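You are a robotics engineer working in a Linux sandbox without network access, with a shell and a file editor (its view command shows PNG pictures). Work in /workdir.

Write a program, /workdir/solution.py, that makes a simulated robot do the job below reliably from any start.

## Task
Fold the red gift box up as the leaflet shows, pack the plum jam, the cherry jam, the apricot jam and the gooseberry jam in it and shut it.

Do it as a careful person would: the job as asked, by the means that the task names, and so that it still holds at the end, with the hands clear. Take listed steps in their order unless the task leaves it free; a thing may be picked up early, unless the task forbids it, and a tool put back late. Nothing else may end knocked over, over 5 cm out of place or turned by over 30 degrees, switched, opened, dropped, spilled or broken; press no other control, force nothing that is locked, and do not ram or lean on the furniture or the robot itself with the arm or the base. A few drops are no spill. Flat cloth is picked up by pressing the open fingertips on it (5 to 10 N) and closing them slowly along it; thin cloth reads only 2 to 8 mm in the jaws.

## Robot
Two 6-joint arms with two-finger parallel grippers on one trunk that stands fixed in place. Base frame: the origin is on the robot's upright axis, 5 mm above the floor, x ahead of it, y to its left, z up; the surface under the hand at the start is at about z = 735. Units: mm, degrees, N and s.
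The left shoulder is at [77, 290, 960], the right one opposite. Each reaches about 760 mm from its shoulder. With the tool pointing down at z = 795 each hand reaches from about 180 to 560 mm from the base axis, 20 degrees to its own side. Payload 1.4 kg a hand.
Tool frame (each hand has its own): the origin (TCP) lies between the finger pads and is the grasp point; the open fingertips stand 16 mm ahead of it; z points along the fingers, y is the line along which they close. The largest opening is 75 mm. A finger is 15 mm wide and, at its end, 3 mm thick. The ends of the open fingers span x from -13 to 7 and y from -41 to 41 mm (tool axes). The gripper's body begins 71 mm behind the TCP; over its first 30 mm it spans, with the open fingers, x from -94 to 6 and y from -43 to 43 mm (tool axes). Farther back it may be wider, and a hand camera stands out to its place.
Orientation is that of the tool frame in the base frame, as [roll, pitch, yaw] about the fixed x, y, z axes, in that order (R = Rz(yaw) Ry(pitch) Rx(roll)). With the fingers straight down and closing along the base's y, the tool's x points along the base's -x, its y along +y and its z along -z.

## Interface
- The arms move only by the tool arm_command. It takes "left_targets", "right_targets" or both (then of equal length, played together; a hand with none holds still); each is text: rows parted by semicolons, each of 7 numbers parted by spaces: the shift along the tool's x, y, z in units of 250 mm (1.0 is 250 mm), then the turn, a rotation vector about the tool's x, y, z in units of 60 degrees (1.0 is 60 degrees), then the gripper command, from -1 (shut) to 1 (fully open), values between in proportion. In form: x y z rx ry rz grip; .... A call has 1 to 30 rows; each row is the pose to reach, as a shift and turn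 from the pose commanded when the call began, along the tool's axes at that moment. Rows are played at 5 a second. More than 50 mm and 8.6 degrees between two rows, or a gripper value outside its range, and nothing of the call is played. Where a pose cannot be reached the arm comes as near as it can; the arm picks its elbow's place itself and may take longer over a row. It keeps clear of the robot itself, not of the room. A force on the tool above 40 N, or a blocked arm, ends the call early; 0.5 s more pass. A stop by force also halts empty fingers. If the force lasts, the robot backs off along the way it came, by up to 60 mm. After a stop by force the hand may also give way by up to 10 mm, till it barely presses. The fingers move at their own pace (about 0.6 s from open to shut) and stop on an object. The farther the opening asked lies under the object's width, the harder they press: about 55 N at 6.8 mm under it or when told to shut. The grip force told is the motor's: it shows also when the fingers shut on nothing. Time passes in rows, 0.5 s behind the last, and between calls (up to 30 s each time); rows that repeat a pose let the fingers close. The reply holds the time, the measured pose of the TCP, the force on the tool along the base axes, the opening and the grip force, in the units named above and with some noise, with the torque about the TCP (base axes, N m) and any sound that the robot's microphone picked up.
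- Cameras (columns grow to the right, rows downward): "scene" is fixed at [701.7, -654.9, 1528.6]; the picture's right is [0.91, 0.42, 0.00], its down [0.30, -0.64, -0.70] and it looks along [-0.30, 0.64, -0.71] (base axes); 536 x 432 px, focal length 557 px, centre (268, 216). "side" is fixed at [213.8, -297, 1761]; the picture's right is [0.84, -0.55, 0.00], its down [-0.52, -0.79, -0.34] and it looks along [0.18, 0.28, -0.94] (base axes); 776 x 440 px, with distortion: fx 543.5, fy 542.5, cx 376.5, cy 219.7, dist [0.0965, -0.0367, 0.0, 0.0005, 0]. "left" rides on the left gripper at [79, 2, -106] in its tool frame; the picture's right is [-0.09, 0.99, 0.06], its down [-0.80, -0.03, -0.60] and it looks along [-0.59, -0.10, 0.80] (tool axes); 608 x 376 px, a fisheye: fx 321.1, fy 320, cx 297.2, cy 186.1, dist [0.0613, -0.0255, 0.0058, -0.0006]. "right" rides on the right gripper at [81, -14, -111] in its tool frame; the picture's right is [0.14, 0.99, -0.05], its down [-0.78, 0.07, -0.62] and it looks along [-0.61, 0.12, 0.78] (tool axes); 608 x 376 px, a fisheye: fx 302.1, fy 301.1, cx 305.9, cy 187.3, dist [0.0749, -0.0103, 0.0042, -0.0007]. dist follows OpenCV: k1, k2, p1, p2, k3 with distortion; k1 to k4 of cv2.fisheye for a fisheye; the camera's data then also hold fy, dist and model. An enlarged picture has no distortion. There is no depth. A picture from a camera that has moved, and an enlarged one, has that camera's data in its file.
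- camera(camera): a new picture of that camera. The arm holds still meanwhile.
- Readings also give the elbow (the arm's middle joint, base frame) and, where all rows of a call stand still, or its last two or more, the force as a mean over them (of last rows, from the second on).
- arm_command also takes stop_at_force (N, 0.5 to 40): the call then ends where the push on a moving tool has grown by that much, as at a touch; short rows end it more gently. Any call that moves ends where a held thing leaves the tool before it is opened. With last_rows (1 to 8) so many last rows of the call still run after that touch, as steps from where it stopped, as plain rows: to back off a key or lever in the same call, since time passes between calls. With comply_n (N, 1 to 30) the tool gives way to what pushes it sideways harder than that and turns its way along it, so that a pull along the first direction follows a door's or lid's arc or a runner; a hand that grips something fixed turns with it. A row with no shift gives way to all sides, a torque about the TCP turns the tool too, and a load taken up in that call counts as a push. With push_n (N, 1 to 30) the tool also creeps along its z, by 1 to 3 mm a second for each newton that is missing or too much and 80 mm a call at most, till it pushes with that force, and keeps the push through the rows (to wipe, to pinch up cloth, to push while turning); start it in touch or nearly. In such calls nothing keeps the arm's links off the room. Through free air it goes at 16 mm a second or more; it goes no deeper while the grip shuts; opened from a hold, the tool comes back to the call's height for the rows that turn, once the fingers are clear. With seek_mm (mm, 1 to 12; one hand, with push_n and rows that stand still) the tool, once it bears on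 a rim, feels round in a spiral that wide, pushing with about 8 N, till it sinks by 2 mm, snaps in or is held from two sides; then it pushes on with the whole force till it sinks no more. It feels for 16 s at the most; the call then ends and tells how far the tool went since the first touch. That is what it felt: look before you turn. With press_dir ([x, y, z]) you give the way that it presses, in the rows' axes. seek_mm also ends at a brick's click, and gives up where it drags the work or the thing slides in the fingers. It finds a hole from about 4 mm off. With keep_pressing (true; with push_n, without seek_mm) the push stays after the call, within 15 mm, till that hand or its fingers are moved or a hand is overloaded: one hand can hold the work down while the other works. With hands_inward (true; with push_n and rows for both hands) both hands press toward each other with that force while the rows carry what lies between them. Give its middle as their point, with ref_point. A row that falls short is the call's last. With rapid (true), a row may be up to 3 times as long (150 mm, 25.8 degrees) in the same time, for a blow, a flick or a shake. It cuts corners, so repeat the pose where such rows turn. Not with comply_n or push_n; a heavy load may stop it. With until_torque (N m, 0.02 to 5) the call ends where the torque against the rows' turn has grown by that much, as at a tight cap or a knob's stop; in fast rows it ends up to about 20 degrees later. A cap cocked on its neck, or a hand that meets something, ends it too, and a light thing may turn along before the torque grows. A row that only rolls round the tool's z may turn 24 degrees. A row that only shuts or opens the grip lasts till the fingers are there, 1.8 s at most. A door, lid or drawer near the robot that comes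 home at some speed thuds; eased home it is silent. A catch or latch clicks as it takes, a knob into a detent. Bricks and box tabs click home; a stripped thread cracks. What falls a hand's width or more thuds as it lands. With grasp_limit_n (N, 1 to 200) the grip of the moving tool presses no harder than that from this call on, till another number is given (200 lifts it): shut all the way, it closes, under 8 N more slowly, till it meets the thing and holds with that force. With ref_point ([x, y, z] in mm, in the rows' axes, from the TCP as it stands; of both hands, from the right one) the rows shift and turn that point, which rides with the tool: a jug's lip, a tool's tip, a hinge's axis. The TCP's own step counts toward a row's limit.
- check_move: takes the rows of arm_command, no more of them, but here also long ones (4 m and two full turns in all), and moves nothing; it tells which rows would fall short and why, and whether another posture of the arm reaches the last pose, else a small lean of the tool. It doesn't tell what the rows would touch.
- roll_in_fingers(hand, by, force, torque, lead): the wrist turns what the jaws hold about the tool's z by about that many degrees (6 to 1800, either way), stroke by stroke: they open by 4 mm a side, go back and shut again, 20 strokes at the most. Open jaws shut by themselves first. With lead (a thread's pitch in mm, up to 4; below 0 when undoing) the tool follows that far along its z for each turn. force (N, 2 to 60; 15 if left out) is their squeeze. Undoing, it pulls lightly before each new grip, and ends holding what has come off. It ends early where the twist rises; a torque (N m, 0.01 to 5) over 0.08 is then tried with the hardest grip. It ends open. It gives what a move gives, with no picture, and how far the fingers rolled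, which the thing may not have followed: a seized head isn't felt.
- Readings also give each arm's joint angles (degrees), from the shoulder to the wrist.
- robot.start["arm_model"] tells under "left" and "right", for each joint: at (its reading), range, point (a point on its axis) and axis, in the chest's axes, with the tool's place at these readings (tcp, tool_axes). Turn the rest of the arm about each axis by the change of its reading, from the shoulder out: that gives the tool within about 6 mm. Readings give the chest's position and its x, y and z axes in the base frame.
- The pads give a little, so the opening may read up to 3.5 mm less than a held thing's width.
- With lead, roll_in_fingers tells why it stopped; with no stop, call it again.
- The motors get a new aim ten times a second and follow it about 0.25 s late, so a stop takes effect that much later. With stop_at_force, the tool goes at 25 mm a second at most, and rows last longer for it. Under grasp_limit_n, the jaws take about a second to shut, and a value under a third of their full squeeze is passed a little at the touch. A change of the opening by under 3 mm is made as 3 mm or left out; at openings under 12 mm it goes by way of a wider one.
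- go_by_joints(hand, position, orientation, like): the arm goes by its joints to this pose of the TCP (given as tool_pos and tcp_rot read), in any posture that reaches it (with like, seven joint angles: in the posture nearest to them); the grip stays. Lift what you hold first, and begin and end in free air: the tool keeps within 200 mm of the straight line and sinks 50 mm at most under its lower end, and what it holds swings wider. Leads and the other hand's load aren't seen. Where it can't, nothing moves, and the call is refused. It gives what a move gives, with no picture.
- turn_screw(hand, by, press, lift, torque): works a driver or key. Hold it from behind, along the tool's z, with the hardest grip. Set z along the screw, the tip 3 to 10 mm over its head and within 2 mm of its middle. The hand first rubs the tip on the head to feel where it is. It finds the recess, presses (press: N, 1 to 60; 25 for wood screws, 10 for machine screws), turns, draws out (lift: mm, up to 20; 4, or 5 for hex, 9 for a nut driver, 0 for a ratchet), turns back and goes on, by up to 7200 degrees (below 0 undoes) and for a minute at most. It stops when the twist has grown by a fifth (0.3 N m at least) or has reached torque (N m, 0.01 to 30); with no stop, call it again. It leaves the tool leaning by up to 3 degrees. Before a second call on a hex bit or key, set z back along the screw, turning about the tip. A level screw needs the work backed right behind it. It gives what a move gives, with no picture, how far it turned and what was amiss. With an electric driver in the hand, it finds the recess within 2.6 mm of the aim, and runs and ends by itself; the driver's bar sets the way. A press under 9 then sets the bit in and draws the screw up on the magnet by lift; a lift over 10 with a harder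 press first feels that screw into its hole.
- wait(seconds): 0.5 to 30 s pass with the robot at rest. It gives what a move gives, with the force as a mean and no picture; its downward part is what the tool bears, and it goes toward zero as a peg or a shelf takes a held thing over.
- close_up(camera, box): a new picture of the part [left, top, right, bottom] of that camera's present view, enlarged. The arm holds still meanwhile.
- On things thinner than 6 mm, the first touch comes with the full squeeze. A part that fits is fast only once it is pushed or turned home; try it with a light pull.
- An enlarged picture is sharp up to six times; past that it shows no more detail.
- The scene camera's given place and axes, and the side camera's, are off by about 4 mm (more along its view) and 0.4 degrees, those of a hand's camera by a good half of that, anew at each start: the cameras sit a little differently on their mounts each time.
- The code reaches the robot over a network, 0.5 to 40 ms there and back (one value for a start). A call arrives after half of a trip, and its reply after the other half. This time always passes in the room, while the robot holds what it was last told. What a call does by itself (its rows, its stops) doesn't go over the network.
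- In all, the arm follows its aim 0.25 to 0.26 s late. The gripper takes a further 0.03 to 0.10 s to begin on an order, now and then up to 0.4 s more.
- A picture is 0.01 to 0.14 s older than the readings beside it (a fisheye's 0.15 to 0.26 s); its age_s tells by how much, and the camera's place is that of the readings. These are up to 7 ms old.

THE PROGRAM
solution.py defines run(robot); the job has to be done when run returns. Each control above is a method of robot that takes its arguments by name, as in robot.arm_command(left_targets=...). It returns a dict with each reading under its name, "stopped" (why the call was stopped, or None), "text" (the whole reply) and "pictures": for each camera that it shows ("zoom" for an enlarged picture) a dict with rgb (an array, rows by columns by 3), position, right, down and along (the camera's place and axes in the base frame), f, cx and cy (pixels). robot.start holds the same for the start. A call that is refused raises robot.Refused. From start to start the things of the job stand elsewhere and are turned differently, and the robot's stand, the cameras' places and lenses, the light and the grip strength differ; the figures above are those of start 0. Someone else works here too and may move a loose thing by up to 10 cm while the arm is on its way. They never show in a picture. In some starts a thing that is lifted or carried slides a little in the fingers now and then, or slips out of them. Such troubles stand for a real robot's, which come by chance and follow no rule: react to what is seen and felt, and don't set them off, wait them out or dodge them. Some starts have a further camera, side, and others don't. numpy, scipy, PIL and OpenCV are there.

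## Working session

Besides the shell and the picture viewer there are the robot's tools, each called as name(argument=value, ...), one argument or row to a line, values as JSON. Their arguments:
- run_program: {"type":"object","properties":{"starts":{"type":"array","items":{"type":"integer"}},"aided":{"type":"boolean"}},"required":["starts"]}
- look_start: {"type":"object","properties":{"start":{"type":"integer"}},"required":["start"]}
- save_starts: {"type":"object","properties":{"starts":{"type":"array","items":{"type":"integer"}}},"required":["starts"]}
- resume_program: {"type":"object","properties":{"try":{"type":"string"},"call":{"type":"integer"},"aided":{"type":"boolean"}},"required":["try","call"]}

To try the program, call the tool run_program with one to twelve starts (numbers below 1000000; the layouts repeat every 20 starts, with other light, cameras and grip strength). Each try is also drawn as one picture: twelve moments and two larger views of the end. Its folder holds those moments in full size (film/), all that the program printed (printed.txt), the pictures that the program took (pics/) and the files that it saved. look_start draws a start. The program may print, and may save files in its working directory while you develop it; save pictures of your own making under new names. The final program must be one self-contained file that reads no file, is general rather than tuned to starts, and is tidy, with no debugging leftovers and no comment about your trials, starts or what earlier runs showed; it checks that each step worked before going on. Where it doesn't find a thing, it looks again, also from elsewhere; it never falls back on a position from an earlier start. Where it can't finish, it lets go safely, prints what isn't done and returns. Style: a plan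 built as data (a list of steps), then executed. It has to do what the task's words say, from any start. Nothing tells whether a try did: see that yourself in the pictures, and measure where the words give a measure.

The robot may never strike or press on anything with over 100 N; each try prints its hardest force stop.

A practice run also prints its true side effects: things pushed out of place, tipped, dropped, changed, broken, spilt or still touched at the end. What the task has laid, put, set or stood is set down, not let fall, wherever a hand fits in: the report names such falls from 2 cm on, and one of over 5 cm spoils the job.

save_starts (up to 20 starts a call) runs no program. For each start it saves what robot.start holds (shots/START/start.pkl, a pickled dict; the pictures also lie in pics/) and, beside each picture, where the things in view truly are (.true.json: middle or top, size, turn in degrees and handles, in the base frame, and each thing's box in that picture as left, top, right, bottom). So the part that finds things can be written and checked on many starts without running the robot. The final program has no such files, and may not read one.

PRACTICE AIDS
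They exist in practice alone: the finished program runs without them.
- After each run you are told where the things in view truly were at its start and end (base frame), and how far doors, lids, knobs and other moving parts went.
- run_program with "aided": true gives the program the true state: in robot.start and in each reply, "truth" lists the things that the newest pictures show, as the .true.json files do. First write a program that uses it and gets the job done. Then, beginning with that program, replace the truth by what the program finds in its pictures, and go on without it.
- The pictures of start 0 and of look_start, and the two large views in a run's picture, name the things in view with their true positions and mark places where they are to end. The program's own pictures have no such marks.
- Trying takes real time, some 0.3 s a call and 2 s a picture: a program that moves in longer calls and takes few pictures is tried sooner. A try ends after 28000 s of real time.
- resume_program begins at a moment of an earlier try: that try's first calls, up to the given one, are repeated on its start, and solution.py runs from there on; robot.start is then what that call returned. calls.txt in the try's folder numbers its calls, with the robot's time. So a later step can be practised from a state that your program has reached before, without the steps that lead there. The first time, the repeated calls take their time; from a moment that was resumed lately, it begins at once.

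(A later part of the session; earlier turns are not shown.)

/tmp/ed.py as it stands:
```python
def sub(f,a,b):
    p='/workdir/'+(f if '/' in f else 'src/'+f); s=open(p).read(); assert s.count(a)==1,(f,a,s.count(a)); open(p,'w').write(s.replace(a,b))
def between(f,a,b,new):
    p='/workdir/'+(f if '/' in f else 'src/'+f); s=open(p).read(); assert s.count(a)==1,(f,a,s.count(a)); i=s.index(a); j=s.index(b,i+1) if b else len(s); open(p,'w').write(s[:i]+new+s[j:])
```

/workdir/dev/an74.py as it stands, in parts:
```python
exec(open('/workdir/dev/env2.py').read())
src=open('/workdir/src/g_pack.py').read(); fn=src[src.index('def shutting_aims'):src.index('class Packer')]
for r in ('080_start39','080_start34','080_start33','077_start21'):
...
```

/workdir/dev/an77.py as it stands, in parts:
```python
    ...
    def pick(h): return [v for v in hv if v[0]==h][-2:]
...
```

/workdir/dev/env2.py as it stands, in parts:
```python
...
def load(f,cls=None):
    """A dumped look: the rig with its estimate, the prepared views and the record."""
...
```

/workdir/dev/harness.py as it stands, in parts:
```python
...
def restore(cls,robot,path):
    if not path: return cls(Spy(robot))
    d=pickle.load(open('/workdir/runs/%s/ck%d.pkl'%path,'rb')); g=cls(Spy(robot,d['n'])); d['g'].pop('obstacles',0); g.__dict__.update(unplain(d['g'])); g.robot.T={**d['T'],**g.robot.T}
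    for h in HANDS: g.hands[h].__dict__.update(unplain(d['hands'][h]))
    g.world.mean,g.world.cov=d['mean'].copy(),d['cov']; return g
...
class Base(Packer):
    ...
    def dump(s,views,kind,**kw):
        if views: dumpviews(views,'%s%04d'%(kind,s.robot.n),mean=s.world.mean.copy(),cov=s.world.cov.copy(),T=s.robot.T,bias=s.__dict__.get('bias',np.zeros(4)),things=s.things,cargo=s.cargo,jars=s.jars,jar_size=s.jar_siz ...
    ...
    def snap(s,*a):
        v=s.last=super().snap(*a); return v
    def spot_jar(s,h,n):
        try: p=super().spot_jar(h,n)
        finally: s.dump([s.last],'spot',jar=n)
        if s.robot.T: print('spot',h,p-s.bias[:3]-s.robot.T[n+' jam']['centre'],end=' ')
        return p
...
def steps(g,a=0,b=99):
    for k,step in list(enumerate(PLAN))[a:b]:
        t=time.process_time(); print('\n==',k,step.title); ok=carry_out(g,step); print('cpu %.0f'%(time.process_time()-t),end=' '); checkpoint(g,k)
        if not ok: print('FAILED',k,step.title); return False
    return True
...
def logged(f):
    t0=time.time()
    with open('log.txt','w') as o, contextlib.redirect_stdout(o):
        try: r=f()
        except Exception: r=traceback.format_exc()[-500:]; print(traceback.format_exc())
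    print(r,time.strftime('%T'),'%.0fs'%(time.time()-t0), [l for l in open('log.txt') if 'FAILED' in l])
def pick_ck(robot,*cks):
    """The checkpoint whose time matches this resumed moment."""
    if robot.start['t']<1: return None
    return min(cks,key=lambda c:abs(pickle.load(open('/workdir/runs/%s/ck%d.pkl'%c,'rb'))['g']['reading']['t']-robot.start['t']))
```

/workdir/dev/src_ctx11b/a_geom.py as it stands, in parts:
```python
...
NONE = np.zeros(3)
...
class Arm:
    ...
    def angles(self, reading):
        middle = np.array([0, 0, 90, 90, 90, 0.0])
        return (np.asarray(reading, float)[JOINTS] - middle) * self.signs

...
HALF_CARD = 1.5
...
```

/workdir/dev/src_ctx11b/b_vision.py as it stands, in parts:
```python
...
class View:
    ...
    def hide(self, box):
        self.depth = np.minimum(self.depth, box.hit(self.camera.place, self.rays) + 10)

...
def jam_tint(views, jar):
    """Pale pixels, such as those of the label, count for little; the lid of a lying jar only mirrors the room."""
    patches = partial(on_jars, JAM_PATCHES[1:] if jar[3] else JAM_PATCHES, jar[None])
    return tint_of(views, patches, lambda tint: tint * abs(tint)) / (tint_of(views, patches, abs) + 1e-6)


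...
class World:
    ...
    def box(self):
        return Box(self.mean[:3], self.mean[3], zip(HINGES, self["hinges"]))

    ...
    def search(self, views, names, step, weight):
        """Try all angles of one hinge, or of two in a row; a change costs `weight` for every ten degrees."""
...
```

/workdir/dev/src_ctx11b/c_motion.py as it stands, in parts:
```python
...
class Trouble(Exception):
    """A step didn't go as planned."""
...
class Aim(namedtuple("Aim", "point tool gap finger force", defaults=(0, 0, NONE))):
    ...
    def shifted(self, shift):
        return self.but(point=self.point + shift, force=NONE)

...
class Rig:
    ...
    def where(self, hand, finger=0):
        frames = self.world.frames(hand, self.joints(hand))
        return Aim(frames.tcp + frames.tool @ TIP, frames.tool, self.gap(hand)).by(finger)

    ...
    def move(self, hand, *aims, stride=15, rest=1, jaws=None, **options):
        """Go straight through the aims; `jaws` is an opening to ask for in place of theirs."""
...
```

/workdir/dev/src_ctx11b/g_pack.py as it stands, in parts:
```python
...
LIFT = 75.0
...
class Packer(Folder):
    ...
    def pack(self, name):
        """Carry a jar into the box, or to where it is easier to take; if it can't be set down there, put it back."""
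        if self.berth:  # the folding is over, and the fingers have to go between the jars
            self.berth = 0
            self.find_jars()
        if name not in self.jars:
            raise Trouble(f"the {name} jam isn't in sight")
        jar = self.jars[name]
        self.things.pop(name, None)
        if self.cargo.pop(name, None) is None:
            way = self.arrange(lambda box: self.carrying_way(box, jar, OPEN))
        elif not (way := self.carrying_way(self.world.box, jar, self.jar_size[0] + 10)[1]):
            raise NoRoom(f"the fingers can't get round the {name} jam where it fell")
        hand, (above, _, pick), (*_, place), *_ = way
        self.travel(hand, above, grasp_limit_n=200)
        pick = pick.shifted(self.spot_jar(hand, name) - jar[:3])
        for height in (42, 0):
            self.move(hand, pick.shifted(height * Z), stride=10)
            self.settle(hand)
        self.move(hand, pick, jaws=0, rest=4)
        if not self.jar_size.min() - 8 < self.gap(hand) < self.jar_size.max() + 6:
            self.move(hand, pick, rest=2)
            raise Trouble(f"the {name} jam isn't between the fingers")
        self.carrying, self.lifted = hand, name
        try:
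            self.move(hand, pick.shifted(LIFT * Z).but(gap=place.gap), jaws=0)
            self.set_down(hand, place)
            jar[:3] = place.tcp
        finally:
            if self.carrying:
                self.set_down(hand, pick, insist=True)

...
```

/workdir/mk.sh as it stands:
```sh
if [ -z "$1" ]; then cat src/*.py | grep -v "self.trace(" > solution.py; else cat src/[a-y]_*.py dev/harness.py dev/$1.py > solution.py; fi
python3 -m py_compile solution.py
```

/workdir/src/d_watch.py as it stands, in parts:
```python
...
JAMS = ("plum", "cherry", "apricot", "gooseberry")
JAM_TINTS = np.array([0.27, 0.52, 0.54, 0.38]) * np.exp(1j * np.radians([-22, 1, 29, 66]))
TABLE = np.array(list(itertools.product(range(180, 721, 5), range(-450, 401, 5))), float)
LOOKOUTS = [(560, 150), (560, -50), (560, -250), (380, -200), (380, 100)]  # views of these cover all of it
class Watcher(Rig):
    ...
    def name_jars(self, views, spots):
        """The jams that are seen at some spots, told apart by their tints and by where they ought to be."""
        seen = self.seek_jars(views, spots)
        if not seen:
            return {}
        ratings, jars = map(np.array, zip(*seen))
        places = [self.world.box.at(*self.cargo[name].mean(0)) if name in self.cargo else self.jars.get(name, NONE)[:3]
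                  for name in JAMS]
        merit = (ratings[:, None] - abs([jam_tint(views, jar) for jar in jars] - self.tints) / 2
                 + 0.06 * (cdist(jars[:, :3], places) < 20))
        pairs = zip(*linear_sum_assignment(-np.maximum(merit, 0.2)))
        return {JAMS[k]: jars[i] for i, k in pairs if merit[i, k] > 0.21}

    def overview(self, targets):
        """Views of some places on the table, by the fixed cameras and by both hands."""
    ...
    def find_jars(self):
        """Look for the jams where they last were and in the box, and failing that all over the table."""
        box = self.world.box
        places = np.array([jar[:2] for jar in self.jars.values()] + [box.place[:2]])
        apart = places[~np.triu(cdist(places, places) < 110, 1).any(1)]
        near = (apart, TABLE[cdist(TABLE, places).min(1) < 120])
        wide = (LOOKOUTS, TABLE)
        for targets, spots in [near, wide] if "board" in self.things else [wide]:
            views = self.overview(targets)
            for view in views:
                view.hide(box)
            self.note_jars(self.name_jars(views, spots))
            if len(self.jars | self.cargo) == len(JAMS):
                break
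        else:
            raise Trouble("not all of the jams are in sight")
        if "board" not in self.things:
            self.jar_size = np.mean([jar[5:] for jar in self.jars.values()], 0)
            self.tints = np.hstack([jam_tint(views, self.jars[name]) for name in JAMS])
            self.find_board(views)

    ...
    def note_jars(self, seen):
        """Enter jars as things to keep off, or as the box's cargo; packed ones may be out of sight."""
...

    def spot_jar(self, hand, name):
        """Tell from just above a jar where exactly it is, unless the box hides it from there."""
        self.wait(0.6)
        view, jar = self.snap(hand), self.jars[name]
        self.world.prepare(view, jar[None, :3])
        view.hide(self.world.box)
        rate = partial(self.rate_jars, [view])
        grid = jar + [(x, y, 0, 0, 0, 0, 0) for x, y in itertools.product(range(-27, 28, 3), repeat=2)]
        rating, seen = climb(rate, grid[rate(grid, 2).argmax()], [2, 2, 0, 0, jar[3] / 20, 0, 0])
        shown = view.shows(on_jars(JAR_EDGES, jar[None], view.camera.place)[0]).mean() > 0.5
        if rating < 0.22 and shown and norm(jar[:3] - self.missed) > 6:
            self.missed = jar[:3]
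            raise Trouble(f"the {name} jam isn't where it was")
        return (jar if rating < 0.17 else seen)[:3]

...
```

```bash
cd /workdir && cat src/f_fold.py
```

```text
# ---------------------------------------------------------------- folding

WALL = 51.3
SPAN = 69.0  # between the pinning fingertip and the edge that the other one pinches
PIN, SQUEEZE = 28.0, 15.0
ROLLS = [-3, *range(0, 29, 4)]


class Pinch(namedtuple("Pinch", "anchor out finger pitch")):
    """One fingertip pins the card at `anchor`; the other, farther `out`, lifts an edge as the hand rolls."""

    def aim(self, roll, gap=OPEN):
        skew = turn(Z, -6 * np.sign(self.pitch))  # the fingertip's lower corner is to meet the edge
        tool = leaning(-self.out, roll) @ skew @ turn(self.out, self.pitch) @ closing(-self.finger * self.out)
        return Aim(self.anchor, tool, gap, self.finger, -PIN * (Z + 0.22 * self.out))


def pinch_ways(box, outward, reach, offsets):
    out, hands = box.axes @ outward, HANDS[::-1] if outward @ (X - Y) > 0 else HANDS
    for hand, pitch, along, finger in itertools.product(hands, (-6, 6, -13, 13, -20, 20), offsets, (1, -1)):
        pinch = Pinch(box.at(0, 0, HALF_CARD) + reach * out + along * np.cross(Z, out), out, finger, pitch * finger)
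        wide = [pinch.aim(2).shifted(8 * out + height * Z) for height in (75, 9)]
        yield Way(hand, [*wide, pinch.aim(ROLLS[0]), pinch.aim(ROLLS[-1]), pinch.aim(ROLLS[-1], 20)], style=pinch)


def ear_ways(box, name):
    """The jaws twist an ear round its crease; at first the inner finger props the side up."""
    s, t = (1 if "left" in name else -1), (1 if "front" in name else -1)
    start = box.angles[name]

    def toward(angle):
        return box.axes @ [-s * sind(angle), t * cosd(angle), 0]

    def gripped(heading, reach, gap=5):
        return heading, gap, corner + reach * toward(heading) + gap / 2 * toward(heading + 90)

    corner = box.at(s * 94, t * 73.2, 27)
    # Heading of the pads, opening, and the inner finger's edge that is next to the crease.
    keys = [(heading, gap, corner + back * toward(180) + inset * toward(90))
            for heading, gap, back, inset in ((45, 70, 25, 9), (55, 66, 25, 0), (75, 48, 20, 0), (92, 28, 12, 2))]
    if start > 50:
        keys = [gripped(start, 18, 30)]
    keys += [gripped(*key) for key in np.linspace((105, 18), (142, 25), 4)]
    keys += [gripped(117, 20), gripped(85, 22), gripped(85, 22, 26)]
    for lean, hand, sign in itertools.product((0, 8, -8, 16), HANDS[::t], (-s, s)):
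        aims = []
        for heading, gap, edge in keys:
            point = edge + (15 + 8 * sign) * toward(heading) - gap / 2 * toward(heading + 90)
            tool = leaning(X, lean) @ closing(np.cross(sign * toward(heading), Z))
            aims.append(Aim(point - 15 * sind(lean) * X, tool, gap))
        yield Way(hand, [aims[0].shifted(55 * Z), *aims[:-3]], [*aims[-3:], aims[-1].shifted(55 * Z)])


def wall_aims(box, end, keys, u=0, pitch=0, flip=1):
    """Aims at the front (1) or the back (-1) of the box.

    A key holds the finger (1 is the outer one), its way out from the crease and its height,
    the hand's lean outward, the opening, and the push outward and upward.
    """
    out, outer = end * box.axes[:, 1], end * flip
    tool = leaning(box.axes[:, 0], pitch) @ closing(outer * out)
    return [Aim(box.at(u, end * (76.5 + v), z), leaning(out, lean) @ tool, gap, finger * outer, outward * out + up * Z)
            for finger, v, z, lean, gap, outward, up in keys]


def wall_choices(box, end, keys):
    for pitch, u, flip in itertools.product((0, 10, -10), (0, 25, -25), (1, -1)):
        yield wall_aims(box, end, keys, u, pitch, flip)


def edge_of(box, name):
    """How far along the box and how high the outer edge of the inner wall, the lid or the flap is."""
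    return box.local(box.on(name, [0, {"inner": 183.8, "lid": -270.7, "flap": -314.3}[name], 0]))[1:]


def lifting_ways(box, name, arc, back):
    """A fingertip slides under the raised edge of a panel and takes the card up along the rest of an arc."""
    (v, z), gap = edge_of(box, name), arc[0][4]
    end, reach, low = int(np.sign(v)), abs(v) - 76.5, max(0.4 * z, z - 12)
    wedge = [(1, reach + ahead, low + up, 55, gap, push, 0)
             for ahead, up, push in ((16, 50, 0), (16, 0, 0), (-23, 0, -1))]
    for aims in wall_choices(box, end, [*wedge, *itertools.dropwhile(lambda key: key[2] < low - 15, arc)]):
        eased = [aim.but(force=NONE) for aim in aims[back]]
        yield Way(HANDS[end < 0], aims, [*eased, eased[-1].backed(55)])


def front_ways(box):
    arc = [(1, 85 * cosd(a), 85 * sind(a), 55 - a / 5, 45, -2.5 * sind(a), 2.5 * cosd(a)) for a in range(10, 101, 15)]
    arc += [(1, -5 - 33 * sind(a), 53 + 33 * cosd(a), 35, 45, -6 * cosd(a), -6 * sind(a)) for a in range(30, 91, 20)]
    return lifting_ways(box, "inner", arc, slice(-2, -9, -2))


def back_ways(box):
    """The jaws take the back up by the flap; once that is folded, the shut hand lifts the lid instead."""
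    name, reach, gap = ("flap", 157, 45) if box.angles["flap"] < 35 else ("lid", 120, 0)
    arc = [(1, (51 + reach) * cosd(a), (51 + reach) * sind(a), 55 - a / 6, gap, -sind(a), cosd(a))
           for a in range(5, 96, 15)]
    arc += [(1, -reach * sind(a), 51 + reach * cosd(a), 40, gap, -1.3 * cosd(a), -1.3 * sind(a)) for a in (20, 35, 50)]
    return lifting_ways(box, name, arc, slice(-2, -6, -1))


def rolling_ways(box):
    """The jaws fold the inner wall down; the hand then pitches till its heel lies on the ridge."""
    keys = []
    for share, off in ((0, 14), (0.5, HALF_CARD)):
        shape = box.bent({name: box.angles[name] + share * (goal - box.angles[name])
                          for name, goal in (("front", 92), ("top", 50), ("inner", 40))})
        _, v, z = box.local(shape.on("inner", [0, 164, -off]))
        keys.append((-1, v - 76.5, z, 35, 50, -6 * share, 0))
    keys += [(1, 1, 28, 35, 47, -2, -7), (1, 0, 20, 25, 38, -3, -7), (1, 0, 19, 12, 23, -3, -5),
             (1, 0, 19, 0, 10, -2, -2)]
    for u in (-55, -45):
        aims = wall_aims(box, 1, keys, u) + wall_aims(box, 1, [(0, -3.5, 25, 0, 10, 0, 0)], u, 26)
        heel = aims[-1].by("heel")
        heel = heel.shifted((55 - box.local(heel.point)[2]) * Z)
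        yield Way("left", [aims[0].backed(40), *aims],
                  [heel.but(force=-28 * Z), heel.but(force=-15 * Z, gap=50), aims[-2].but(gap=50).shifted(75 * Z)])


def along_hinge(box, name, keys, sign):
    """Aims that point down the hinge of an ear or a wing, with one ahead of them and one after.

    A key holds the heading of the pads, the opening, and the inner finger's edge out from the hinge and inward;
    it may end in a push toward the panel that bears the hinge.
    """
    panel, s = PANELS[name], 1 if "left" in name else -1
    flat, up, depth = ([87 * s, -237, 0], -Y, 88) if "wing" in name else ([118 * s, panel.pivot[1], 0], s * X, 50)
    axes = box.frames[panel.parent][0]
    out, inward, corner, aims = axes @ panel.out, axes[:, 2], box.on(name, flat), []
    for heading, gap, beyond, inside, *push in keys:
        radial, across = (cosd(angle) * out + sind(angle) * inward for angle in (heading, heading + 90))
        x, z = sign * radial, -axes @ up
        point = corner + beyond * out + inside * inward + (15 + 8 * sign) * radial - gap / 2 * across
        aims.append(Aim(point, np.column_stack([x, np.cross(z, x), z]), gap, 0, -sum(push) * out))
    return [aims[0].backed(depth), *aims, aims[-1].backed(depth)]


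def wing_ways(box, name):
    """The jaws twist a wing round its crease."""
    gripped = [(a, 5, r * cosd(a) - 2.5 * sind(a), r * sind(a) + 2.5 * cosd(a))
               for a, r in ((105, 15), (115, 18), (126, 21), (100, 20), (70, 20))]
    for start in (35, 45, 55):
        keys = [(start, 75, -10, 16 + 43 * sind(box.angles["flap"])), (start, 75, -10, 12), (58, 52, -10, 2),
                (74, 38, -10, 2), (92, 20, -8, 3), *gripped, (70, 20, -2.5, 22)]
        aims = along_hinge(box, name, keys, -1)
        yield Way("right", aims[:-4], aims[-4:])


def creasing_ways(box, name):
    """The jaws straddle a half-folded ear or wing and the panel that bears it, and press them flat together."""
    length, styles = (43, [(-1, 44, 3), (1, 64, 0.6)]) if "wing" in name else (60, [(-1, 44, 0), (1, 44, 0)])
    tip = length * cosd(box.angles[name]) + 10
    for sign, gap, push in styles:
        for heading in (0, 20) if gap < 50 else (0,):  # wide jaws pass on both sides of the flap
            deep, inside = -45 - 13 * sign, 14 + 0.32 * length - heading / 5
            keys = [(heading, gap, tip + 2.5 + 2.5 * sign, inside), (heading, gap, 0, inside),
                    (0, 8 + length / 2, deep + 2, 9 + length / 3, push), (0, 0, deep, HALF_CARD, push / 2),
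                    (0, 70, deep, 63)]
            aims = along_hinge(box, name, keys, sign)
            yield Way("right", aims[:-2], aims[-2:])


def flap_ways(box):
    """The jaws twist the flap round its crease while they hold the lid back."""
    # The opening, and the angles of the back wall, the lid and the flap.
    keys = [(50,), (4,), (4, 38, 8, 60), (4, 36, 6, 108), (4, 44, 18, 75), (4, 50, 26, 55), (40, 48, 26, 53)]
    for u, pitch in itertools.product((0, 30, -30), (20, 30, 40)):
        aims = []
        for gap, *angles in keys:
            shape = box.bent(dict(zip(lineage("flap"), angles)))
            x, z, y = shape.frames["flap"][0].T
            aims.append(Aim(shape.on("flap", [u, -282, 0]), np.column_stack([-x, y, z]) @ turn(Y, -pitch), gap))
        yield Way("right", [aims[0].backed(60), *aims[:4]], [*aims[4:], aims[-1].backed(50)])


def floor_pins(box, hand):
    return pins(box, hand, [(0, -15), (0, -30), (0, -45)], 25)


def ridge_pins(box, hand):
    return [aims[0] for aims in wall_choices(box, 1, [(0, -12, 52, 60, 0, 0, -20)])]


def firm_pins(box, hand):
    return [*pins(box, hand, [(0, -30), (0, -10)], 28), *ridge_pins(box, hand)]


class Folder(Worker):
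    """The robot, folding card."""

    def __init__(self, robot):
        super().__init__(robot)
        self.slipped = set()  # the kinds of pinch that have lost a panel's edge

    def begin_pinch(self, name, reach, offsets):
        """Go to a way of pinching a panel; if there is room for it, to one of a kind that hasn't slipped."""
        def kind(way):
            return name, way.hand, way.style.finger, way.style.pitch > 0

        def ways(box):
            return (way for way in pinch_ways(box, PANELS[name].out, reach, offsets) if kind(way) not in self.slipped)

        spare = [wall for wall in WALLS if name not in lineage(wall)]
        if not self.choose(ways(self.world.box), spare=spare, ample=0)[1]:
            self.slipped.clear()
        way = self.begin(ways, spare=spare)
        return way, spare, kind(way)

    def pinch(self, name, reach, offsets, least, dwell, further=()):
        """Roll about the pinned fingertip while the jaws squeeze the edge, down to an opening of `least`."""
        way, spare, kind = self.begin_pinch(name, reach, offsets)
        hand, (_, beside, start, *_), pinch = way.hand, way.aims, way.style
        self.move(hand, beside, start.shifted(7 * Z), rest=0)
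        self.settle(hand, pinch.out)
        self.move(hand, start.shifted(NONE), start.but(force=0.7 * start.force), stride=4, rest=0)
        rolls = ROLLS + [roll for roll in further if self.room(hand, [pinch.aim(roll)], spare=spare) > 0]
        share, creep = 0.7, []
        for roll in rolls[:1] + rolls + rolls[-1:]:
            share = min(1, share + (32 - norm(self.reading[hand + "_wrist_force"])) / PIN)
            squeeze = max(8, SQUEEZE - PIN / 2 * sind(roll))  # the push on the pin helps to close the jaws
            aim = pinch.aim(roll, min(self.gap(hand), SPAN))
            self.move(hand, aim.but(force=share * aim.force), rest=0, jaws=0, grasp_limit_n=squeeze)
            self.trace(f"{roll:.0f} F{norm(self.reading[hand + '_wrist_force']):.0f}/{self.reading[hand + '_finger_force']:.0f}", hand)
            creep.append(self.where(hand, pinch.finger).point @ pinch.out)
            if self.gap(hand) < max(least, 40 * (roll >= ROLLS[-1])) or creep[-1] > min(creep) + 5:
                break
        if roll < 20:
            self.slipped.add(kind)
        self.wait(max(dwell, 0.5))
        aim = self.hands[hand].aim.but(gap=OPEN)
        self.move(hand, aim.but(force=aim.force / 2), rest=0, grasp_limit_n=200)
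        self.move(hand, aim.shifted(3 * Z), aim.backed(25).shifted(55 * Z), rest=0)

    def raise_side(self, name):
        """Work a side up by a stroke; the last one goes so far over that it springs back to upright."""
        angle = self.world[name]
        inset = min(SPAN - WALL * cosd(angle) - HALF_CARD * sind(angle), 36)
        self.pinch(name, 91.5 - inset, (0, 25, -25, 50, -50),
                   least=45 if angle < 10 else 5, dwell=15 * (inset > 30), further=(32, 36))

    def lift_edge(self, name):
        """Pinch a flat end of the blank up until a fingertip fits under it; tell whether that was needed."""
        v, z = edge_of(self.world.box, name)
        if z < 8:
            self.pinch(name, abs(v) - np.sqrt(SPAN**2 - z**2), (0, 12, -12, 22, -22), least=50, dwell=8)
        return z < 8

    def fold_ear(self, name):
        spots = [(0, -v * PANELS[name].out[1]) for v in (130, 160)]
        self.stroke(lambda box: ear_ways(box, name), lambda box, hand: pins(box, hand, spots, 22, 70), 10)

    def raise_front(self):
        if not self.lift_edge("inner"):
            self.stroke(front_ways, floor_pins, 5, stride=6)
            self.world.expect(front=52, top=25, inner=25)

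    def back_out(self, hand, reason):
        self.wait(3)
        self.move(hand, self.where(hand).but(gap=50), rest=2)
        raise Trouble(reason)

    def lock_front(self):
        """Press the ridge down; till the tabs click home, work the jaws so that they find their slots."""
        hand, aims, (heel, opened, clear), *_ = self.begin(rolling_ways, floor_pins)
        clicks = self.clicks
        self.follow(hand, aims[1:-1], stride=5)
        if self.where(hand).tcp[2] > aims[-2].tcp[2] + 17:
            self.back_out(hand, "the creases are still too stiff")
        self.follow(hand, aims[-1:], stride=5)
        for share in (0, 0.25, 0.45, 0.65, 0.85, 1):
            if share > 0.3 and self.gap(hand) > 12.3:
                self.back_out(hand, "the tabs stand on the floor short of their slots")
            self.move(hand, heel.but(force=share * heel.force), rest=2)
            self.trace("", hand)
        for gap in (14, 9, 13, 6, 16, 10):
            if self.clicks < clicks + 2:
                self.move(hand, heel.but(gap=gap), rest=4)
                self.trace(gap, hand)
        self.move(hand, opened, rest=2)
        self.move(hand, clear)

    def crease(self, name, holds=ridge_pins):
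        self.stroke(lambda box: creasing_ways(box, name), holds, 3)

    def raise_back(self):
        if not self.lift_edge("flap"):
            self.stroke(back_ways, ridge_pins, 5, stride=12)
            self.world.expect(back=46, lid=24)

    def fold_wing(self, name):
        if self.world[name] < 45:
            self.stroke(lambda box: wing_ways(box, name), firm_pins, 3)
        else:
            self.crease(name, firm_pins)

    def fold_flap(self):
        self.stroke(flap_ways, ridge_pins, 3)
        self.world.expect(flap=53)
```

```bash
cd /workdir && for r in $(cd runs; ls -d 07[5-9]_* 08[0-9]_* 090_*); do [ -f runs/$r/log.txt ] && grep -q "^== 9 " runs/$r/log.txt && echo -n "${r#0}:$(awk '/^== 9 /,/^cpu/' runs/$r/log.txt | grep -c 'too stiff')/$(awk '/^== 9 /,/^cpu/' runs/$r/log.txt | grep -c 'short of their') " | sed 's/_start/_/'; done; echo
```

```text
75_0:1/0 75_11:0/0 75_29:0/0 75_4:1/0 75_7:0/0 77_17:0/0 77_21:0/0 77_31:1/0 77_33:0/0 77_34:2/0 77_35:0/0 80_23:0/0 80_25:0/0 80_28:1/0 80_30:0/0 80_32:1/0 80_33:0/0 80_34:0/0 80_39:1/0 81_501:0/0 81_502:1/0 81_504:1/0 81_506:1/0 81_511:0/0 81_516:1/0 81_517:0/0 81_518:0/0 88_1000:0/0 88_1003:1/0 88_1007:0/0 88_1009:0/0 88_1010:0/0 88_1012:0/0 88_1013:0/0 88_1014:2/0 88_1015:1/0 88_1019:1/0 90_1002:1/0 90_1004:1/0 90_1008:1/0 90_1011:5/0 90_1016:1/0 90_1018:1/0 90_1034:0/1 90_1037:0/0 
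```

```bash
cd /workdir && cat > dev/an82.py <<'E'
import re,glob
for f in sorted(glob.glob('/workdir/runs/0[789]*/log.txt')):
    t=open(f).read()
    m=re.search(r'== 9 .*?\ncpu',t,re.S)
    if not m or 'stiff' not in m[0] or ' l(' not in m[0] or f<'/workdir/runs/075': continue
    st={}
    for k,v in re.findall(r'\b(front|top|inner)=(-?\d+)',t[:m.start()]): st[k]=int(v)
    for line in m[0].split('\n')[1:]:
        if line.startswith('slide'): continue
        o=[]
        for part in line.split('|'):
            for k,v in re.findall(r'\b(front|top|inner)=(-?\d+)',part): st[k]=int(v)
            h=re.search(r'l\((-?\d+),(-?\d+),(-?\d+) g',part)
            if h: o.append('%d,%d,%d@%s,%s'%(st['front'],st['top'],st['inner'],h[2],h[3]))
        if line.startswith('look'): e=' '.join(re.findall(r'(?:front|inner)[+-]\d+',line))
        elif o:
            if 'prev' in st: print(f[14:17],f[23:27],'X' if 'stiff' in line else ' ',' | '.join(o[:4]),e)
            st['prev']=1
E
python3 dev/an82.py
```

```text
075 0/lo   52,15,68@104,78 | 67,16,73@61,72 | 80,20,91@83,24 | 90,23,106@78,19 
075 0/lo   52,40,71@86,69 | 61,39,70@56,64 | 74,39,72@85,26 | 85,48,88@80,16 
075 0/lo   90,88,92@75,56 
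075 4/lo   52,24,65@96,77 | 65,25,70@57,70 | 78,28,82@82,26 | 89,35,100@77,18 
075 4/lo   90,81,100@73,61 | 90,81,99@74,57 
077 31/l   53,20,66@101,72 | 67,20,71@57,71 | 81,23,84@83,25 | 91,28,100@78,18 
077 31/l   90,80,100@75,59 | 90,81,100@77,53 
077 34/l X 52,54,47@88,75 | 59,54,47@61,71 | 91,50,46@76,47 | 91,50,46@75,47 
077 34/l X 52,54,47@88,75 | 55,54,47@63,70 | 91,50,46@76,47 | 91,50,46@74,47 
077 34/l   52,53,61@81,71 | 60,51,59@55,63 | 74,50,60@84,26 | 85,60,73@78,18 
077 34/l   53,52,61@81,71 | 59,51,60@57,63 | 74,50,60@84,26 | 84,60,73@78,18 
077 34/l   90,80,100@73,61 | 90,80,100@73,60 | 90,81,100@72,58 | 90,84,97@73,56 
080 28/l   52,20,64@105,78 | 65,21,68@59,72 | 79,25,82@83,25 | 90,31,99@79,17 inner-5
080 28/l   90,81,100@75,57 | 90,82,99@76,53 inner-5
080 32/l   53,22,66@103,77 | 66,23,70@58,70 | 82,27,88@83,19 | 90,32,102@79,15 inner-8
080 32/l   90,88,92@77,54 inner-8
080 39/l   52,17,64@102,77 | 66,19,70@59,71 | 78,21,86@83,24 | 90,28,102@77,17 
080 39/l   90,80,100@73,56 | 90,80,100@73,53 
081 502/   52,18,66@103,78 | 68,19,72@59,70 | 81,23,90@82,21 | 90,28,105@78,15 inner-8
081 502/   90,89,92@76,52 inner-8
081 504/   52,23,66@100,78 | 65,24,71@60,69 | 76,27,84@84,25 | 87,32,103@79,16 
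081 504/   90,88,92@75,54 
081 506/   52,14,64@107,80 | 67,15,69@61,74 | 80,20,86@84,25 | 90,24,104@79,19 inner-5
081 506/   90,89,91@78,55 inner-5
081 516/   52,18,67@103,77 | 66,19,72@60,71 | 81,22,84@85,26 | 90,26,101@82,20 inner-3
081 516/   90,89,92@76,63 inner-3
090 1002   53,25,66@104,78 | 61,26,70@62,70 | 80,29,84@85,22 | 89,36,100@80,16 inner-14
090 1002   90,89,91@77,54 inner-14
090 1004   52,25,65@100,75 | 63,26,70@60,69 | 80,30,84@83,22 | 88,35,99@79,16 front-3
090 1004   90,80,100@73,59 | 90,81,100@74,56 front-3
090 1008   52,21,67@101,79 | 64,21,70@57,72 | 81,25,89@81,22 | 90,31,101@76,17 inner-13
090 1008   90,89,91@76,54 inner-13
090 1011 X 52,21,68@105,78 | 71,22,69@53,86 | 92,38,48@69,56 | 92,39,48@69,55 inner-14
090 1011 X 53,22,65@106,77 | 65,22,67@58,76 | 101,19,61@68,48 | 111,18,58@59,45 inner-12
090 1011 X 70,20,63@77,80 | 77,20,65@46,71 | 96,18,64@75,30 | 98,24,58@72,37 
090 1011 X 70,22,60@80,86 | 78,22,64@46,72 | 94,20,68@76,28 | 93,21,69@77,39 inner-11
090 1011   70,22,67@78,85 | 78,22,67@46,74 | 86,24,79@79,24 | 91,21,88@77,30 inner-16
090 1011   90,88,92@77,56 inner-16
090 1016   52,17,66@105,80 | 66,18,70@61,74 | 79,22,85@86,27 | 90,27,104@81,19 inner-5
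090 1016   90,89,92@77,55 inner-5
090 1018   51,16,68@102,74 | 65,18,76@59,69 | 79,21,91@84,22 | 90,26,108@78,15 front-3
090 1018   52,39,73@87,67 | 57,39,72@59,60 | 77,37,75@85,24 | 87,48,88@79,11 
090 1018   90,80,100@75,59 | 90,80,100@75,57 | 90,80,100@76,55 
```

```bash
cd /workdir && cp -r src dev/src_ctx12 && python3 - <<'E'
exec(open('/workdir/ed.py').read())
sub('src/f_fold.py','''    keys = []
    for share, off in ((0, 14), (0.5, HALF_CARD)):''','''    keys = []
    duck = np.clip((box.angles["top"] + box.angles["inner"] - 50) / 4, 0, 7)  # under a ridge that is half rolled
    for share, off in ((0, 14), (0.5, HALF_CARD)):''')
sub('src/f_fold.py','keys.append((-1, v - 76.5, z, 35, 50, -6 * share, 0))','keys.append((-1, v - 76.5, z - duck, 35, 50, -6 * share, 0))')
sub('src/d_watch.py','''        merit = (ratings[:, None] - abs([jam_tint(views, jar) for jar in jars] - self.tints) / 2
                 + 0.06 * (cdist(jars[:, :3], places) < 20))
''','''        doubt = np.where(jars[:, 3:4], 0.5, 0.25)  # much has the outline of a lying jar, little that of a standing one
        merit = (ratings[:, None] - doubt * abs([jam_tint(views, jar) for jar in jars] - self.tints)
                 + 0.06 * (cdist(jars[:, :3], places) < 20))
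''')
between('src/d_watch.py','        places = np.array([jar[:2] for jar in self.jars.values()] + [box.place[:2]])','        if "board" not in self.things:','''        places = np.array([jar[:2] for jar in self.jars.values()] + [box.place[:2]])
        apart = places[~np.triu(cdist(places, places) < 110, 1).any(1)][:-1]
        inside = box.place[:2] + [[0, 45], [0, -45]]
        near, wide = (apart, TABLE[cdist(TABLE, places).min(1) < 120]), (LOOKOUTS, TABLE)
        for targets, spots in [near, wide] if "board" in self.things else [wide]:
            views = self.overview([*targets, *inside] if "board" in self.things else targets)
            for view in views:
                view.hide(box)
            self.note_jars(self.name_jars(views, spots))
            if sorted([*self.jars, *self.cargo]) == sorted(JAMS):
                break
        if len(self.jars | self.cargo) < len(JAMS):
            raise Trouble("not all of the jams are in sight")
''')
sub('src/d_watch.py','"""Look for the jams where they last were and in the box, and failing that all over the table."""','"""Look for the jams where they last were and in the box; if anything is amiss, all over the table."""')
sub('src/g_pack.py','''            self.move(hand, pick, rest=2)
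            raise Trouble(f"the {name} jam isn't between''','''            self.move(hand, pick, rest=2)
            self.move(hand, pick.shifted(LIFT * Z))
            raise Trouble(f"the {name} jam isn't between''')
E
cat ed.py; sed -n '/def find_jars/,/def find_board/p' src/d_watch.py; grep -h "^cpu" runs/090_start1011/log.txt | tr '\n' ' '
```

```text
def sub(f,a,b):
    p='/workdir/'+(f if '/' in f else 'src/'+f); s=open(p).read(); assert s.count(a)==1,(f,a,s.count(a)); open(p,'w').write(s.replace(a,b))
def between(f,a,b,new):
    p='/workdir/'+(f if '/' in f else 'src/'+f); s=open(p).read(); assert s.count(a)==1,(f,a,s.count(a)); i=s.index(a); j=s.index(b,i+1) if b else len(s); open(p,'w').write(s[:i]+new+s[j:])
    def find_jars(self):
        """Look for the jams where they last were and in the box; if anything is amiss, all over the table."""
        box = self.world.box
        places = np.array([jar[:2] for jar in self.jars.values()] + [box.place[:2]])
        apart = places[~np.triu(cdist(places, places) < 110, 1).any(1)][:-1]
        inside = box.place[:2] + [[0, 45], [0, -45]]
        near, wide = (apart, TABLE[cdist(TABLE, places).min(1) < 120]), (LOOKOUTS, TABLE)
        for targets, spots in [near, wide] if "board" in self.things else [wide]:
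            views = self.overview([*targets, *inside] if "board" in self.things else targets)
            for view in views:
                view.hide(box)
            self.note_jars(self.name_jars(views, spots))
            if sorted([*self.jars, *self.cargo]) == sorted(JAMS):
                break
        if len(self.jars | self.cargo) < len(JAMS):
            raise Trouble("not all of the jams are in sight")
        if "board" not in self.things:
            self.jar_size = np.mean([jar[5:] for jar in self.jars.values()], 0)
            self.tints = np.hstack([jam_tint(views, self.jars[name]) for name in JAMS])
            self.find_board(views)

    def find_board(self, views):
cpu 3 [ck 53 0] cpu 17 [ck 86 1] cpu 28 [ck 312 2] cpu 25 [ck 487 3] cpu 2 [ck 520 4] cpu 2 [ck 549 5] cpu 2 [ck 578 6] cpu 2 [ck 607 7] cpu 6 [ck 671 8] cpu 20 [ck 899 9] cpu 2 [ck 924 10] cpu 2 [ck 949 11] cpu 5 [ck 1013 12] cpu 5 [ck 1077 13] cpu 7 [ck 1160 14] cpu 2 [ck 1185 15] cpu 10 [ck 1256 16] cpu 5 [ck 1311 17] cpu 5 [ck 1360 18] cpu 3 [ck 1402 19] cpu 2 [ck 1443 20] 
```

```bash
cd /workdir && python3 - <<'E'
exec(open('/workdir/ed.py').read())
sub('src/d_watch.py','''        box = self.world.box
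        places = np.array([jar[:2] for jar in self.jars.values()] + [box.place[:2]])''','''        box, again = self.world.box, "board" in self.things
        places = np.array([jar[:2] for jar in self.jars.values()] + [box.place[:2]])''')
sub('src/d_watch.py','''        for targets, spots in [near, wide] if "board" in self.things else [wide]:
            views = self.overview([*targets, *inside] if "board" in self.things else targets)''','''        for targets, spots in [near, wide] if again else [wide]:
            views = self.overview([*targets, *inside] if again else targets)''')
sub('src/d_watch.py','''        if "board" not in self.things:
            self.jar_size''','''        if not again:
            self.jar_size''')
E
cat > dev/an80.py <<'E'
exec(open('/workdir/dev/env2.py').read())
for W in (.5,.25):
  tm,fm=[],[]; B=.06
  for f in sorted(glob.glob('/workdir/runs/*/cand.pk')):
    ref=JAM_TINTS.copy(); first_=True
    for k,T,bel,C in pickle.load(open(f,'rb')):
        R=np.array([c[0] for c in C]); Jr=np.array([c[1] for c in C]); t=np.array([c[2] for c in C])
        near=cdist(Jr[:,:3],[bel.get(n,NONE) for n in JAMS])<20
        M=R[:,None]-np.where(Jr[:,3:4],.5,W)*abs(t[:,None]-ref)+B*near
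        ok=cdist(Jr[:,:3],[T[n] for n in JAMS])<14
        for j,n in enumerate(JAMS): tm.append((round(float(M[ok[:,j],j].max()),3) if ok[:,j].any() else 0,f[14:27],k,n[0],'in'*any(c[3] for c,o in zip(C,ok[:,j]) if o)))
        for i in np.where(~ok.any(1))[0]: fm.append((round(float(M[i].max()),3),f[14:27],k,'in'*C[i][3],int(Jr[i,3])))
        A={j:i for i,j in zip(*linear_sum_assignment(-np.maximum(M,.2))) if M[i,j]>.21}
        if any(not ok[i,j] for j,i in A.items()): print('WRONG',f[14:27],k)
        if first_ and len(A)==4: first_=False; ref=np.array([t[A[j]] for j in range(4)])
  print(W,len(tm),[x for x in sorted(tm) if x[0] or '1008' not in x[1]][:8],'\n  ',sorted(fm)[-5:])
E
python3 dev/an80.py; grep -h "^cpu" runs/090_start1008/log.txt | tr '\n' ' '; echo;  grep -h "^cpu" runs/090_start1034/log.txt | tr '\n' ' '; ls dev/x*.py | tr '\n' ' '; cat dev/x22.py
```

```text
0.5 816 [(0.166, '090_start1008', '1493', 'c', ''), (0.182, '090_start1008', '1373', 'c', ''), (0.184, '090_start1008', '1313', 'c', ''), (0.189, '090_start1008', '1553', 'c', ''), (0.19, '090_start1008', '1133', 'c', ''), (0.197, '090_start1008', '1193', 'c', ''), (0.204, '090_start1008', '1253', 'c', ''), (0.208, '090_start1008', '1433', 'c', '')] 
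   [(0.209, '090_start1016', '0938', '', 90), (0.216, '090_start1004', '1203', 'in', 90), (0.225, '090_start1034', '1089', '', 90), (0.232, '090_start1016', '1086', '', 90), (0.237, '090_start1016', '0985', '', 90)]
0.25 816 [(0.216, '090_start1008', '1493', 'c', ''), (0.233, '090_start1008', '1313', 'c', ''), (0.233, '090_start1008', '1373', 'c', ''), (0.234, '080_start30/c', '1038', 'c', 'in'), (0.236, '090_start1008', '1553', 'c', ''), (0.242, '090_start1008', '1133', 'c', ''), (0.249, '090_start1008', '1193', 'c', ''), (0.257, '090_start1008', '1253', 'c', '')] 
   [(0.216, '090_start1004', '1203', 'in', 90), (0.225, '090_start1034', '1089', '', 90), (0.232, '090_start1016', '1086', '', 90), (0.237, '090_start1016', '0985', '', 90), (0.239, '090_start1037', '1078', '', 0)]
cpu 3 [ck 59 0] cpu 19 [ck 92 1] cpu 8 [ck 238 2] cpu 10 [ck 388 3] cpu 2 [ck 417 4] cpu 2 [ck 446 5] cpu 2 [ck 479 6] cpu 2 [ck 508 7] cpu 5 [ck 573 8] cpu 6 [ck 649 9] cpu 2 [ck 674 10] cpu 2 [ck 699 11] cpu 5 [ck 762 12] cpu 6 [ck 823 13] cpu 7 [ck 906 14] cpu 3 [ck 931 15] cpu 13 [ck 1009 16] cpu 120 [ck 1553 17] 
cpu 3 [ck 53 0] cpu 18 [ck 86 1] cpu 9 [ck 252 2] cpu 22 [ck 431 3] cpu 2 [ck 463 4] cpu 2 [ck 495 5] cpu 2 [ck 524 6] cpu 2 [ck 553 7] cpu 10 [ck 674 8] cpu 10 [ck 791 9] cpu 2 [ck 816 10] cpu 2 [ck 841 11] cpu 5 [ck 904 12] cpu 5 [ck 965 13] cpu 7 [ck 1048 14] cpu 2 [ck 1077 15] cpu 7 [ck 1134 16] cpu 4 [ck 1177 17] cpu 4 [ck 1222 18] cpu 3 [ck 1256 19] cpu 7 [ck 1359 20] dev/x1.py dev/x2.py dev/x20.py dev/x21.py dev/x22.py dev/x23.py dev/x3.py dev/x4.py dev/x5.py dev/x6.py dev/x7.py dev/x8.py dev/xt.py def run(robot):
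    g=restore(J,robot,None); fit=World.fit; n=[0]
    def f2(w,views,**k):
        m,c=w.mean.copy(),w.cov.copy(); r=fit(w,views,**k); print(views[-1].source[0],'%.2f'%r,end=' ')
        if 'start' in k: dumpviews(views,'survey%d'%n[0],prior=(m,c),start=k['start'],got=w.mean.copy(),T=g.robot.T); n[0]+=1; print(w.mean[:4])
        return r
    World.fit=f2
    def f():
        for _ in range(2):
            try: g.survey()
            except Trouble as t: print(t)
    logged(f)
```

```bash
cd /workdir && python3 - <<'E'
exec(open('/workdir/ed.py').read())
between('src/d_watch.py','        box, again = self.world.box, "board" in self.things','            for view in views:\n                view.hide(box)','''        box = self.world.box
        places = np.array([jar[:2] for jar in self.jars.values()] + [box.place[:2]])
        apart = places[~np.triu(cdist(places, places) < 110, 1).any(1)][:-1]
        inside = [box.place[:2] + [0, shift] for shift in (45, -45) if box.locked]
        near, wide = (apart, TABLE[cdist(TABLE, places).min(1) < 120]), (LOOKOUTS, TABLE)
        for targets, spots in [near, wide] if len(self.jars | self.cargo) == len(JAMS) else [wide]:
            views = self.overview([*targets, *inside])
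''')
sub('src/d_watch.py','        if not again:\n','        if "board" not in self.things:\n')
sub('src/g_pack.py','        jar = self.jars[name]\n        self.things.pop','        jar = self.jars.pop(name)\n        self.things.pop')
sub('src/g_pack.py','self.spot_jar(hand, name) - jar[:3]','self.spot_jar(hand, jar) - jar[:3]')
sub('src/g_pack.py','            jar[:3] = place.tcp\n','            self.jars[name] = np.r_[place.tcp, jar[3:]]\n')
sub('src/d_watch.py','def spot_jar(self, hand, name):','def spot_jar(self, hand, jar):')
sub('src/d_watch.py','view, jar = self.snap(hand), self.jars[name]','view = self.snap(hand)')
sub('src/d_watch.py','''Trouble(f"the {name} jam isn't where it was")''','''Trouble("the jar isn't where it was")''')
sub('dev/harness.py','''    def spot_jar(s,h,n):
        try: p=super().spot_jar(h,n)
        finally: s.dump([s.last],'spot',jar=n)''','''    def pack(s,n): s.now=n; super().pack(n)
    def spot_jar(s,h,j):
        n=s.now
        try: p=super().spot_jar(h,j)
        finally: s.dump([s.last],'spot',jar=n,at=j)''')
E
cat > dev/x24.py <<'E'
CKS={('090_start1008',1009):17,('090_start1034',1222):19,('090_start1011',671):9,('090_start1008',573):9}
def run(robot):
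    c=pick_ck(robot,*CKS); g=restore(J,robot,c); k=CKS[c]; logged(lambda: steps(g,k,10 if k==9 else 99))
E
sh mk.sh x24; grep -n "locked" src/a_geom.py
```

```text
314:SQUARED = ["front", "top", "inner", *(name for name in WALLS if "back" not in name)]  # by the locked front wall
337:        self.locked = self.angles["front"] > 80
```

resume_program(
  try="090_start1008",
  call=1009,
  aided=true,
)

```text
start 1008: the program ran to its end; ended at 2705 s after 493 calls; force stops 0; side effects: none; picture: runs/091_start1008/film.png
truly, at the start (base frame, mm): red gift box middle [399.0, -92.0, 742.0], turned 175.0 degrees; plum jam middle [629.0, -99.0, 768.0], turned -72.0 degrees; red gift box inside top [399.0, -93.0, 743.0], turned 175.0 degrees; cherry jam middle [613.0, -22.0, 768.0], turned 74.0 degrees; apricot jam middle [638.0, 81.0, 768.0], turned -4.0 degrees; gooseberry jam middle [634.0, -171.0, 768.0], turned -20.0 degrees; red gift box back wall middle [390.0, -194.0, 742.0], turned to -0.0 degrees (shut 90.0, open 0.0); red gift box right back ear middle [274.0, -183.0, 742.0], turned to 0.0 degrees (shut 90.0, open 0.0); red gift box right lid wing middle [275.0, -284.0, 742.0], turned to 0.0 degrees (shut 90.0, open 0.0); red gift box lid middle [382.0, -290.0, 742.0], turned to 0.0 degrees (shut 90.0, open 0.0); red gift box right side middle [282.0, -81.0, 742.0], turned to 0.0 degrees (shut 90.0, open 0.0); red gift box left back ear middle [507.0, -203.0, 742.0], turned to 0.0 degrees (shut 90.0, open 0.0); red gift box lid flap middle [374.0, -382.0, 742.0], turned to 0.0 degrees (shut 90.0, open 0.0); red gift box left lid wing middle [488.0, -303.0, 742.0], turned to 0.0 degrees (shut 90.0, open 0.0); red gift box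 left side middle [516.0, -102.0, 742.0], turned to 0.0 degrees (shut 90.0, open 0.0); red gift box front wall middle [408.0, 10.0, 742.0], turned to -0.0 degrees (shut 90.0, open 0.0)
truly, at the end (base frame, mm): red gift box middle [383.0, -92.0, 742.0], turned 175.0 degrees; plum jam middle [334.0, -132.0, 763.0], turned -44.0 degrees; red gift box inside top [383.0, -94.0, 743.0], turned 175.0 degrees; cherry jam middle [413.0, -235.0, 760.0], turned 118.0 degrees; apricot jam middle [639.0, 81.0, 768.0], turned -4.0 degrees; gooseberry jam middle [634.0, -171.0, 768.0], turned -20.0 degrees; red gift box lid flap middle [367.0, -259.0, 922.0], turned to 55.1 degrees (shut 90.0, open 0.0); red gift box lid middle [369.0, -238.0, 840.0], turned to 23.3 degrees (shut 90.0, open 0.0); red gift box right lid wing middle [287.0, -214.0, 851.0], turned to 99.2 degrees (shut 90.0, open 0.0); red gift box left lid wing middle [454.0, -230.0, 851.0], turned to 99.3 degrees (shut 90.0, open 0.0); red gift box back wall middle [374.0, -187.0, 759.0], turned to 40.7 degrees (shut 90.0, open 0.0); red gift box right back ear middle [313.0, -160.0, 768.0], turned to 88.4 degrees (shut 90.0, open 0.0); red gift box left back ear middle [440.0, -166.0, 768.0], turned to 99.3 degrees (shut 90.0, open 0.0); red gift box right side middle [292.0, -83.0, 768.0], turned to 89.6 degrees (shut 90.0, open 0.0); red gift box left side middle [475.0, -101.0, 768.0], turned to 89.2 degrees (shut 90.0, open 0.0)
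truly, parts that move: red gift box back wall turns from 90 (shut) to 0 (open) degrees: -0 at the start, -1.3 to 45.9 on the way, 40.7 at the end; red gift box right back ear turns from 90 (shut) to 0 (open) degrees: 0 at the start, -10.2 to 172 on the way, 88.4 at the end; red gift box right lid wing turns from 90 (shut) to 0 (open) degrees: 0 at the start, 0 to 172 on the way, 99.2 at the end; red gift box lid turns from 90 (shut) to 0 (open) degrees: 0 at the start, -0.1 to 48.2 on the way, 23.3 at the end; red gift box right side turns from 90 (shut) to 0 (open) degrees: 0 at the start, 0 to 139.5 on the way, 89.6 at the end; red gift box left back ear turns from 90 (shut) to 0 (open) degrees: 0 at the start, -18.3 to 172 on the way, 99.3 at the end; red gift box lid flap turns from 90 (shut) to 0 (open) degrees: 0 at the start, 0 to 98.5 on the way, 55.1 at the end; red gift box left lid wing turns from 90 (shut) to 0 (open) degrees: 0 at the start, 0 to 172 on the way, 99.3 at the end
False 03:22:24 635s ['FAILED 17 pack the cherry jam\n']
```

resume_program(
  try="090_start1011",
  call=671,
  aided=true,
)

```text
start 1011: the program ran to its end; ended at 1398 s after 81 calls; force stops 0; side effects: none; picture: runs/092_start1011/film.png
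truly, at the start (base frame, mm): red gift box middle [284.0, -33.0, 735.0], turned -166.0 degrees; plum jam middle [500.0, -18.0, 762.0], turned 23.0 degrees; red gift box inside top [284.0, -34.0, 736.0], turned -166.0 degrees; cherry jam middle [505.0, -108.0, 762.0], turned -53.0 degrees; apricot jam middle [508.0, 47.0, 762.0], turned 50.0 degrees; gooseberry jam middle [491.0, 129.0, 762.0], turned -149.0 degrees; red gift box back wall middle [309.0, -132.0, 735.0], turned to -0.0 degrees (shut 90.0, open 0.0); red gift box left back ear middle [422.0, -102.0, 735.0], turned to 0.0 degrees (shut 90.0, open 0.0); red gift box lid middle [333.0, -226.0, 735.0], turned to 0.0 degrees (shut 90.0, open 0.0); red gift box left lid wing middle [437.0, -202.0, 735.0], turned to 0.0 degrees (shut 90.0, open 0.0); red gift box left front ear middle [372.0, 96.0, 735.0], turned to -0.0 degrees (shut 90.0, open 0.0); red gift box wall top middle [251.0, 94.0, 735.0], turned to -0.0 degrees (shut 90.0, open 0.0); red gift box front wall middle [259.0, 66.0, 735.0], turned to -0.0 degrees (shut 90.0, open 0.0); red gift box inner wall middle [244.0, 122.0, 735.0], turned to -0.0 degrees (shut 90.0, open 0.0); red gift box left side middle [397.0, -4.0, 735.0], turned to 0.0 degrees (shut 90.0, open 0.0); red gift box lid flap middle [356.0, -315.0, 735.0], turned to 0.0 degrees (shut 90.0, open 0.0)
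truly, at the end (base frame, mm): red gift box middle [353.0, -60.0, 735.0], turned -172.0 degrees; plum jam middle [500.0, -18.0, 762.0], turned 23.0 degrees; red gift box inside top [353.0, -62.0, 736.0], turned -172.0 degrees; cherry jam middle [505.0, -108.0, 762.0], turned -53.0 degrees; apricot jam middle [508.0, 47.0, 762.0], turned 50.0 degrees; gooseberry jam middle [491.0, 129.0, 762.0], turned -149.0 degrees; red gift box lid flap middle [396.0, -349.0, 735.0], turned to 0.0 degrees (shut 90.0, open 0.0); red gift box right lid wing middle [277.0, -276.0, 735.0], turned to 0.1 degrees (shut 90.0, open 0.0); red gift box lid middle [382.0, -258.0, 735.0], turned to -0.0 degrees (shut 90.0, open 0.0); red gift box left lid wing middle [488.0, -245.0, 735.0], turned to 0.2 degrees (shut 90.0, open 0.0); red gift box right back ear middle [301.0, -145.0, 761.0], turned to 83.8 degrees (shut 90.0, open 0.0); red gift box back wall middle [368.0, -162.0, 735.0], turned to 0.0 degrees (shut 90.0, open 0.0); red gift box left back ear middle [427.0, -127.0, 761.0], turned to 82.8 degrees (shut 90.0, open 0.0); red gift box right side middle [262.0, -74.0, 760.0], turned to 89.3 degrees (shut 90.0, open 0.0)
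truly, parts that move: red gift box back wall turns from 90 (shut) to 0 (open) degrees: -0 at the start, -1.4 to 0.1 on the way, 0 at the end; red gift box left back ear turns from 90 (shut) to 0 (open) degrees: 0 at the start, -6.6 to 139.8 on the way, 82.8 at the end; red gift box lid turns from 90 (shut) to 0 (open) degrees: 0 at the start, -0.2 to 1.1 on the way, -0 at the end; red gift box left lid wing turns from 90 (shut) to 0 (open) degrees: 0 at the start, 0 to 0.2 on the way, 0.2 at the end; red gift box left front ear turns from 90 (shut) to 0 (open) degrees: -0 at the start, -6.6 to 135.6 on the way, 89.6 at the end; red gift box wall top turns from 90 (shut) to 0 (open) degrees: -0 at the start, -0.1 to 90 on the way, 89.1 at the end; red gift box front wall turns from 90 (shut) to 0 (open) degrees: -0 at the start, -0.1 to 92.4 on the way, 89.4 at the end; red gift box inner wall turns from 90 (shut) to 0 (open) degrees: -0 at the start, -0.1 to 122.5 on the way, 90.1 at the end
True 03:40:59 144s []
```

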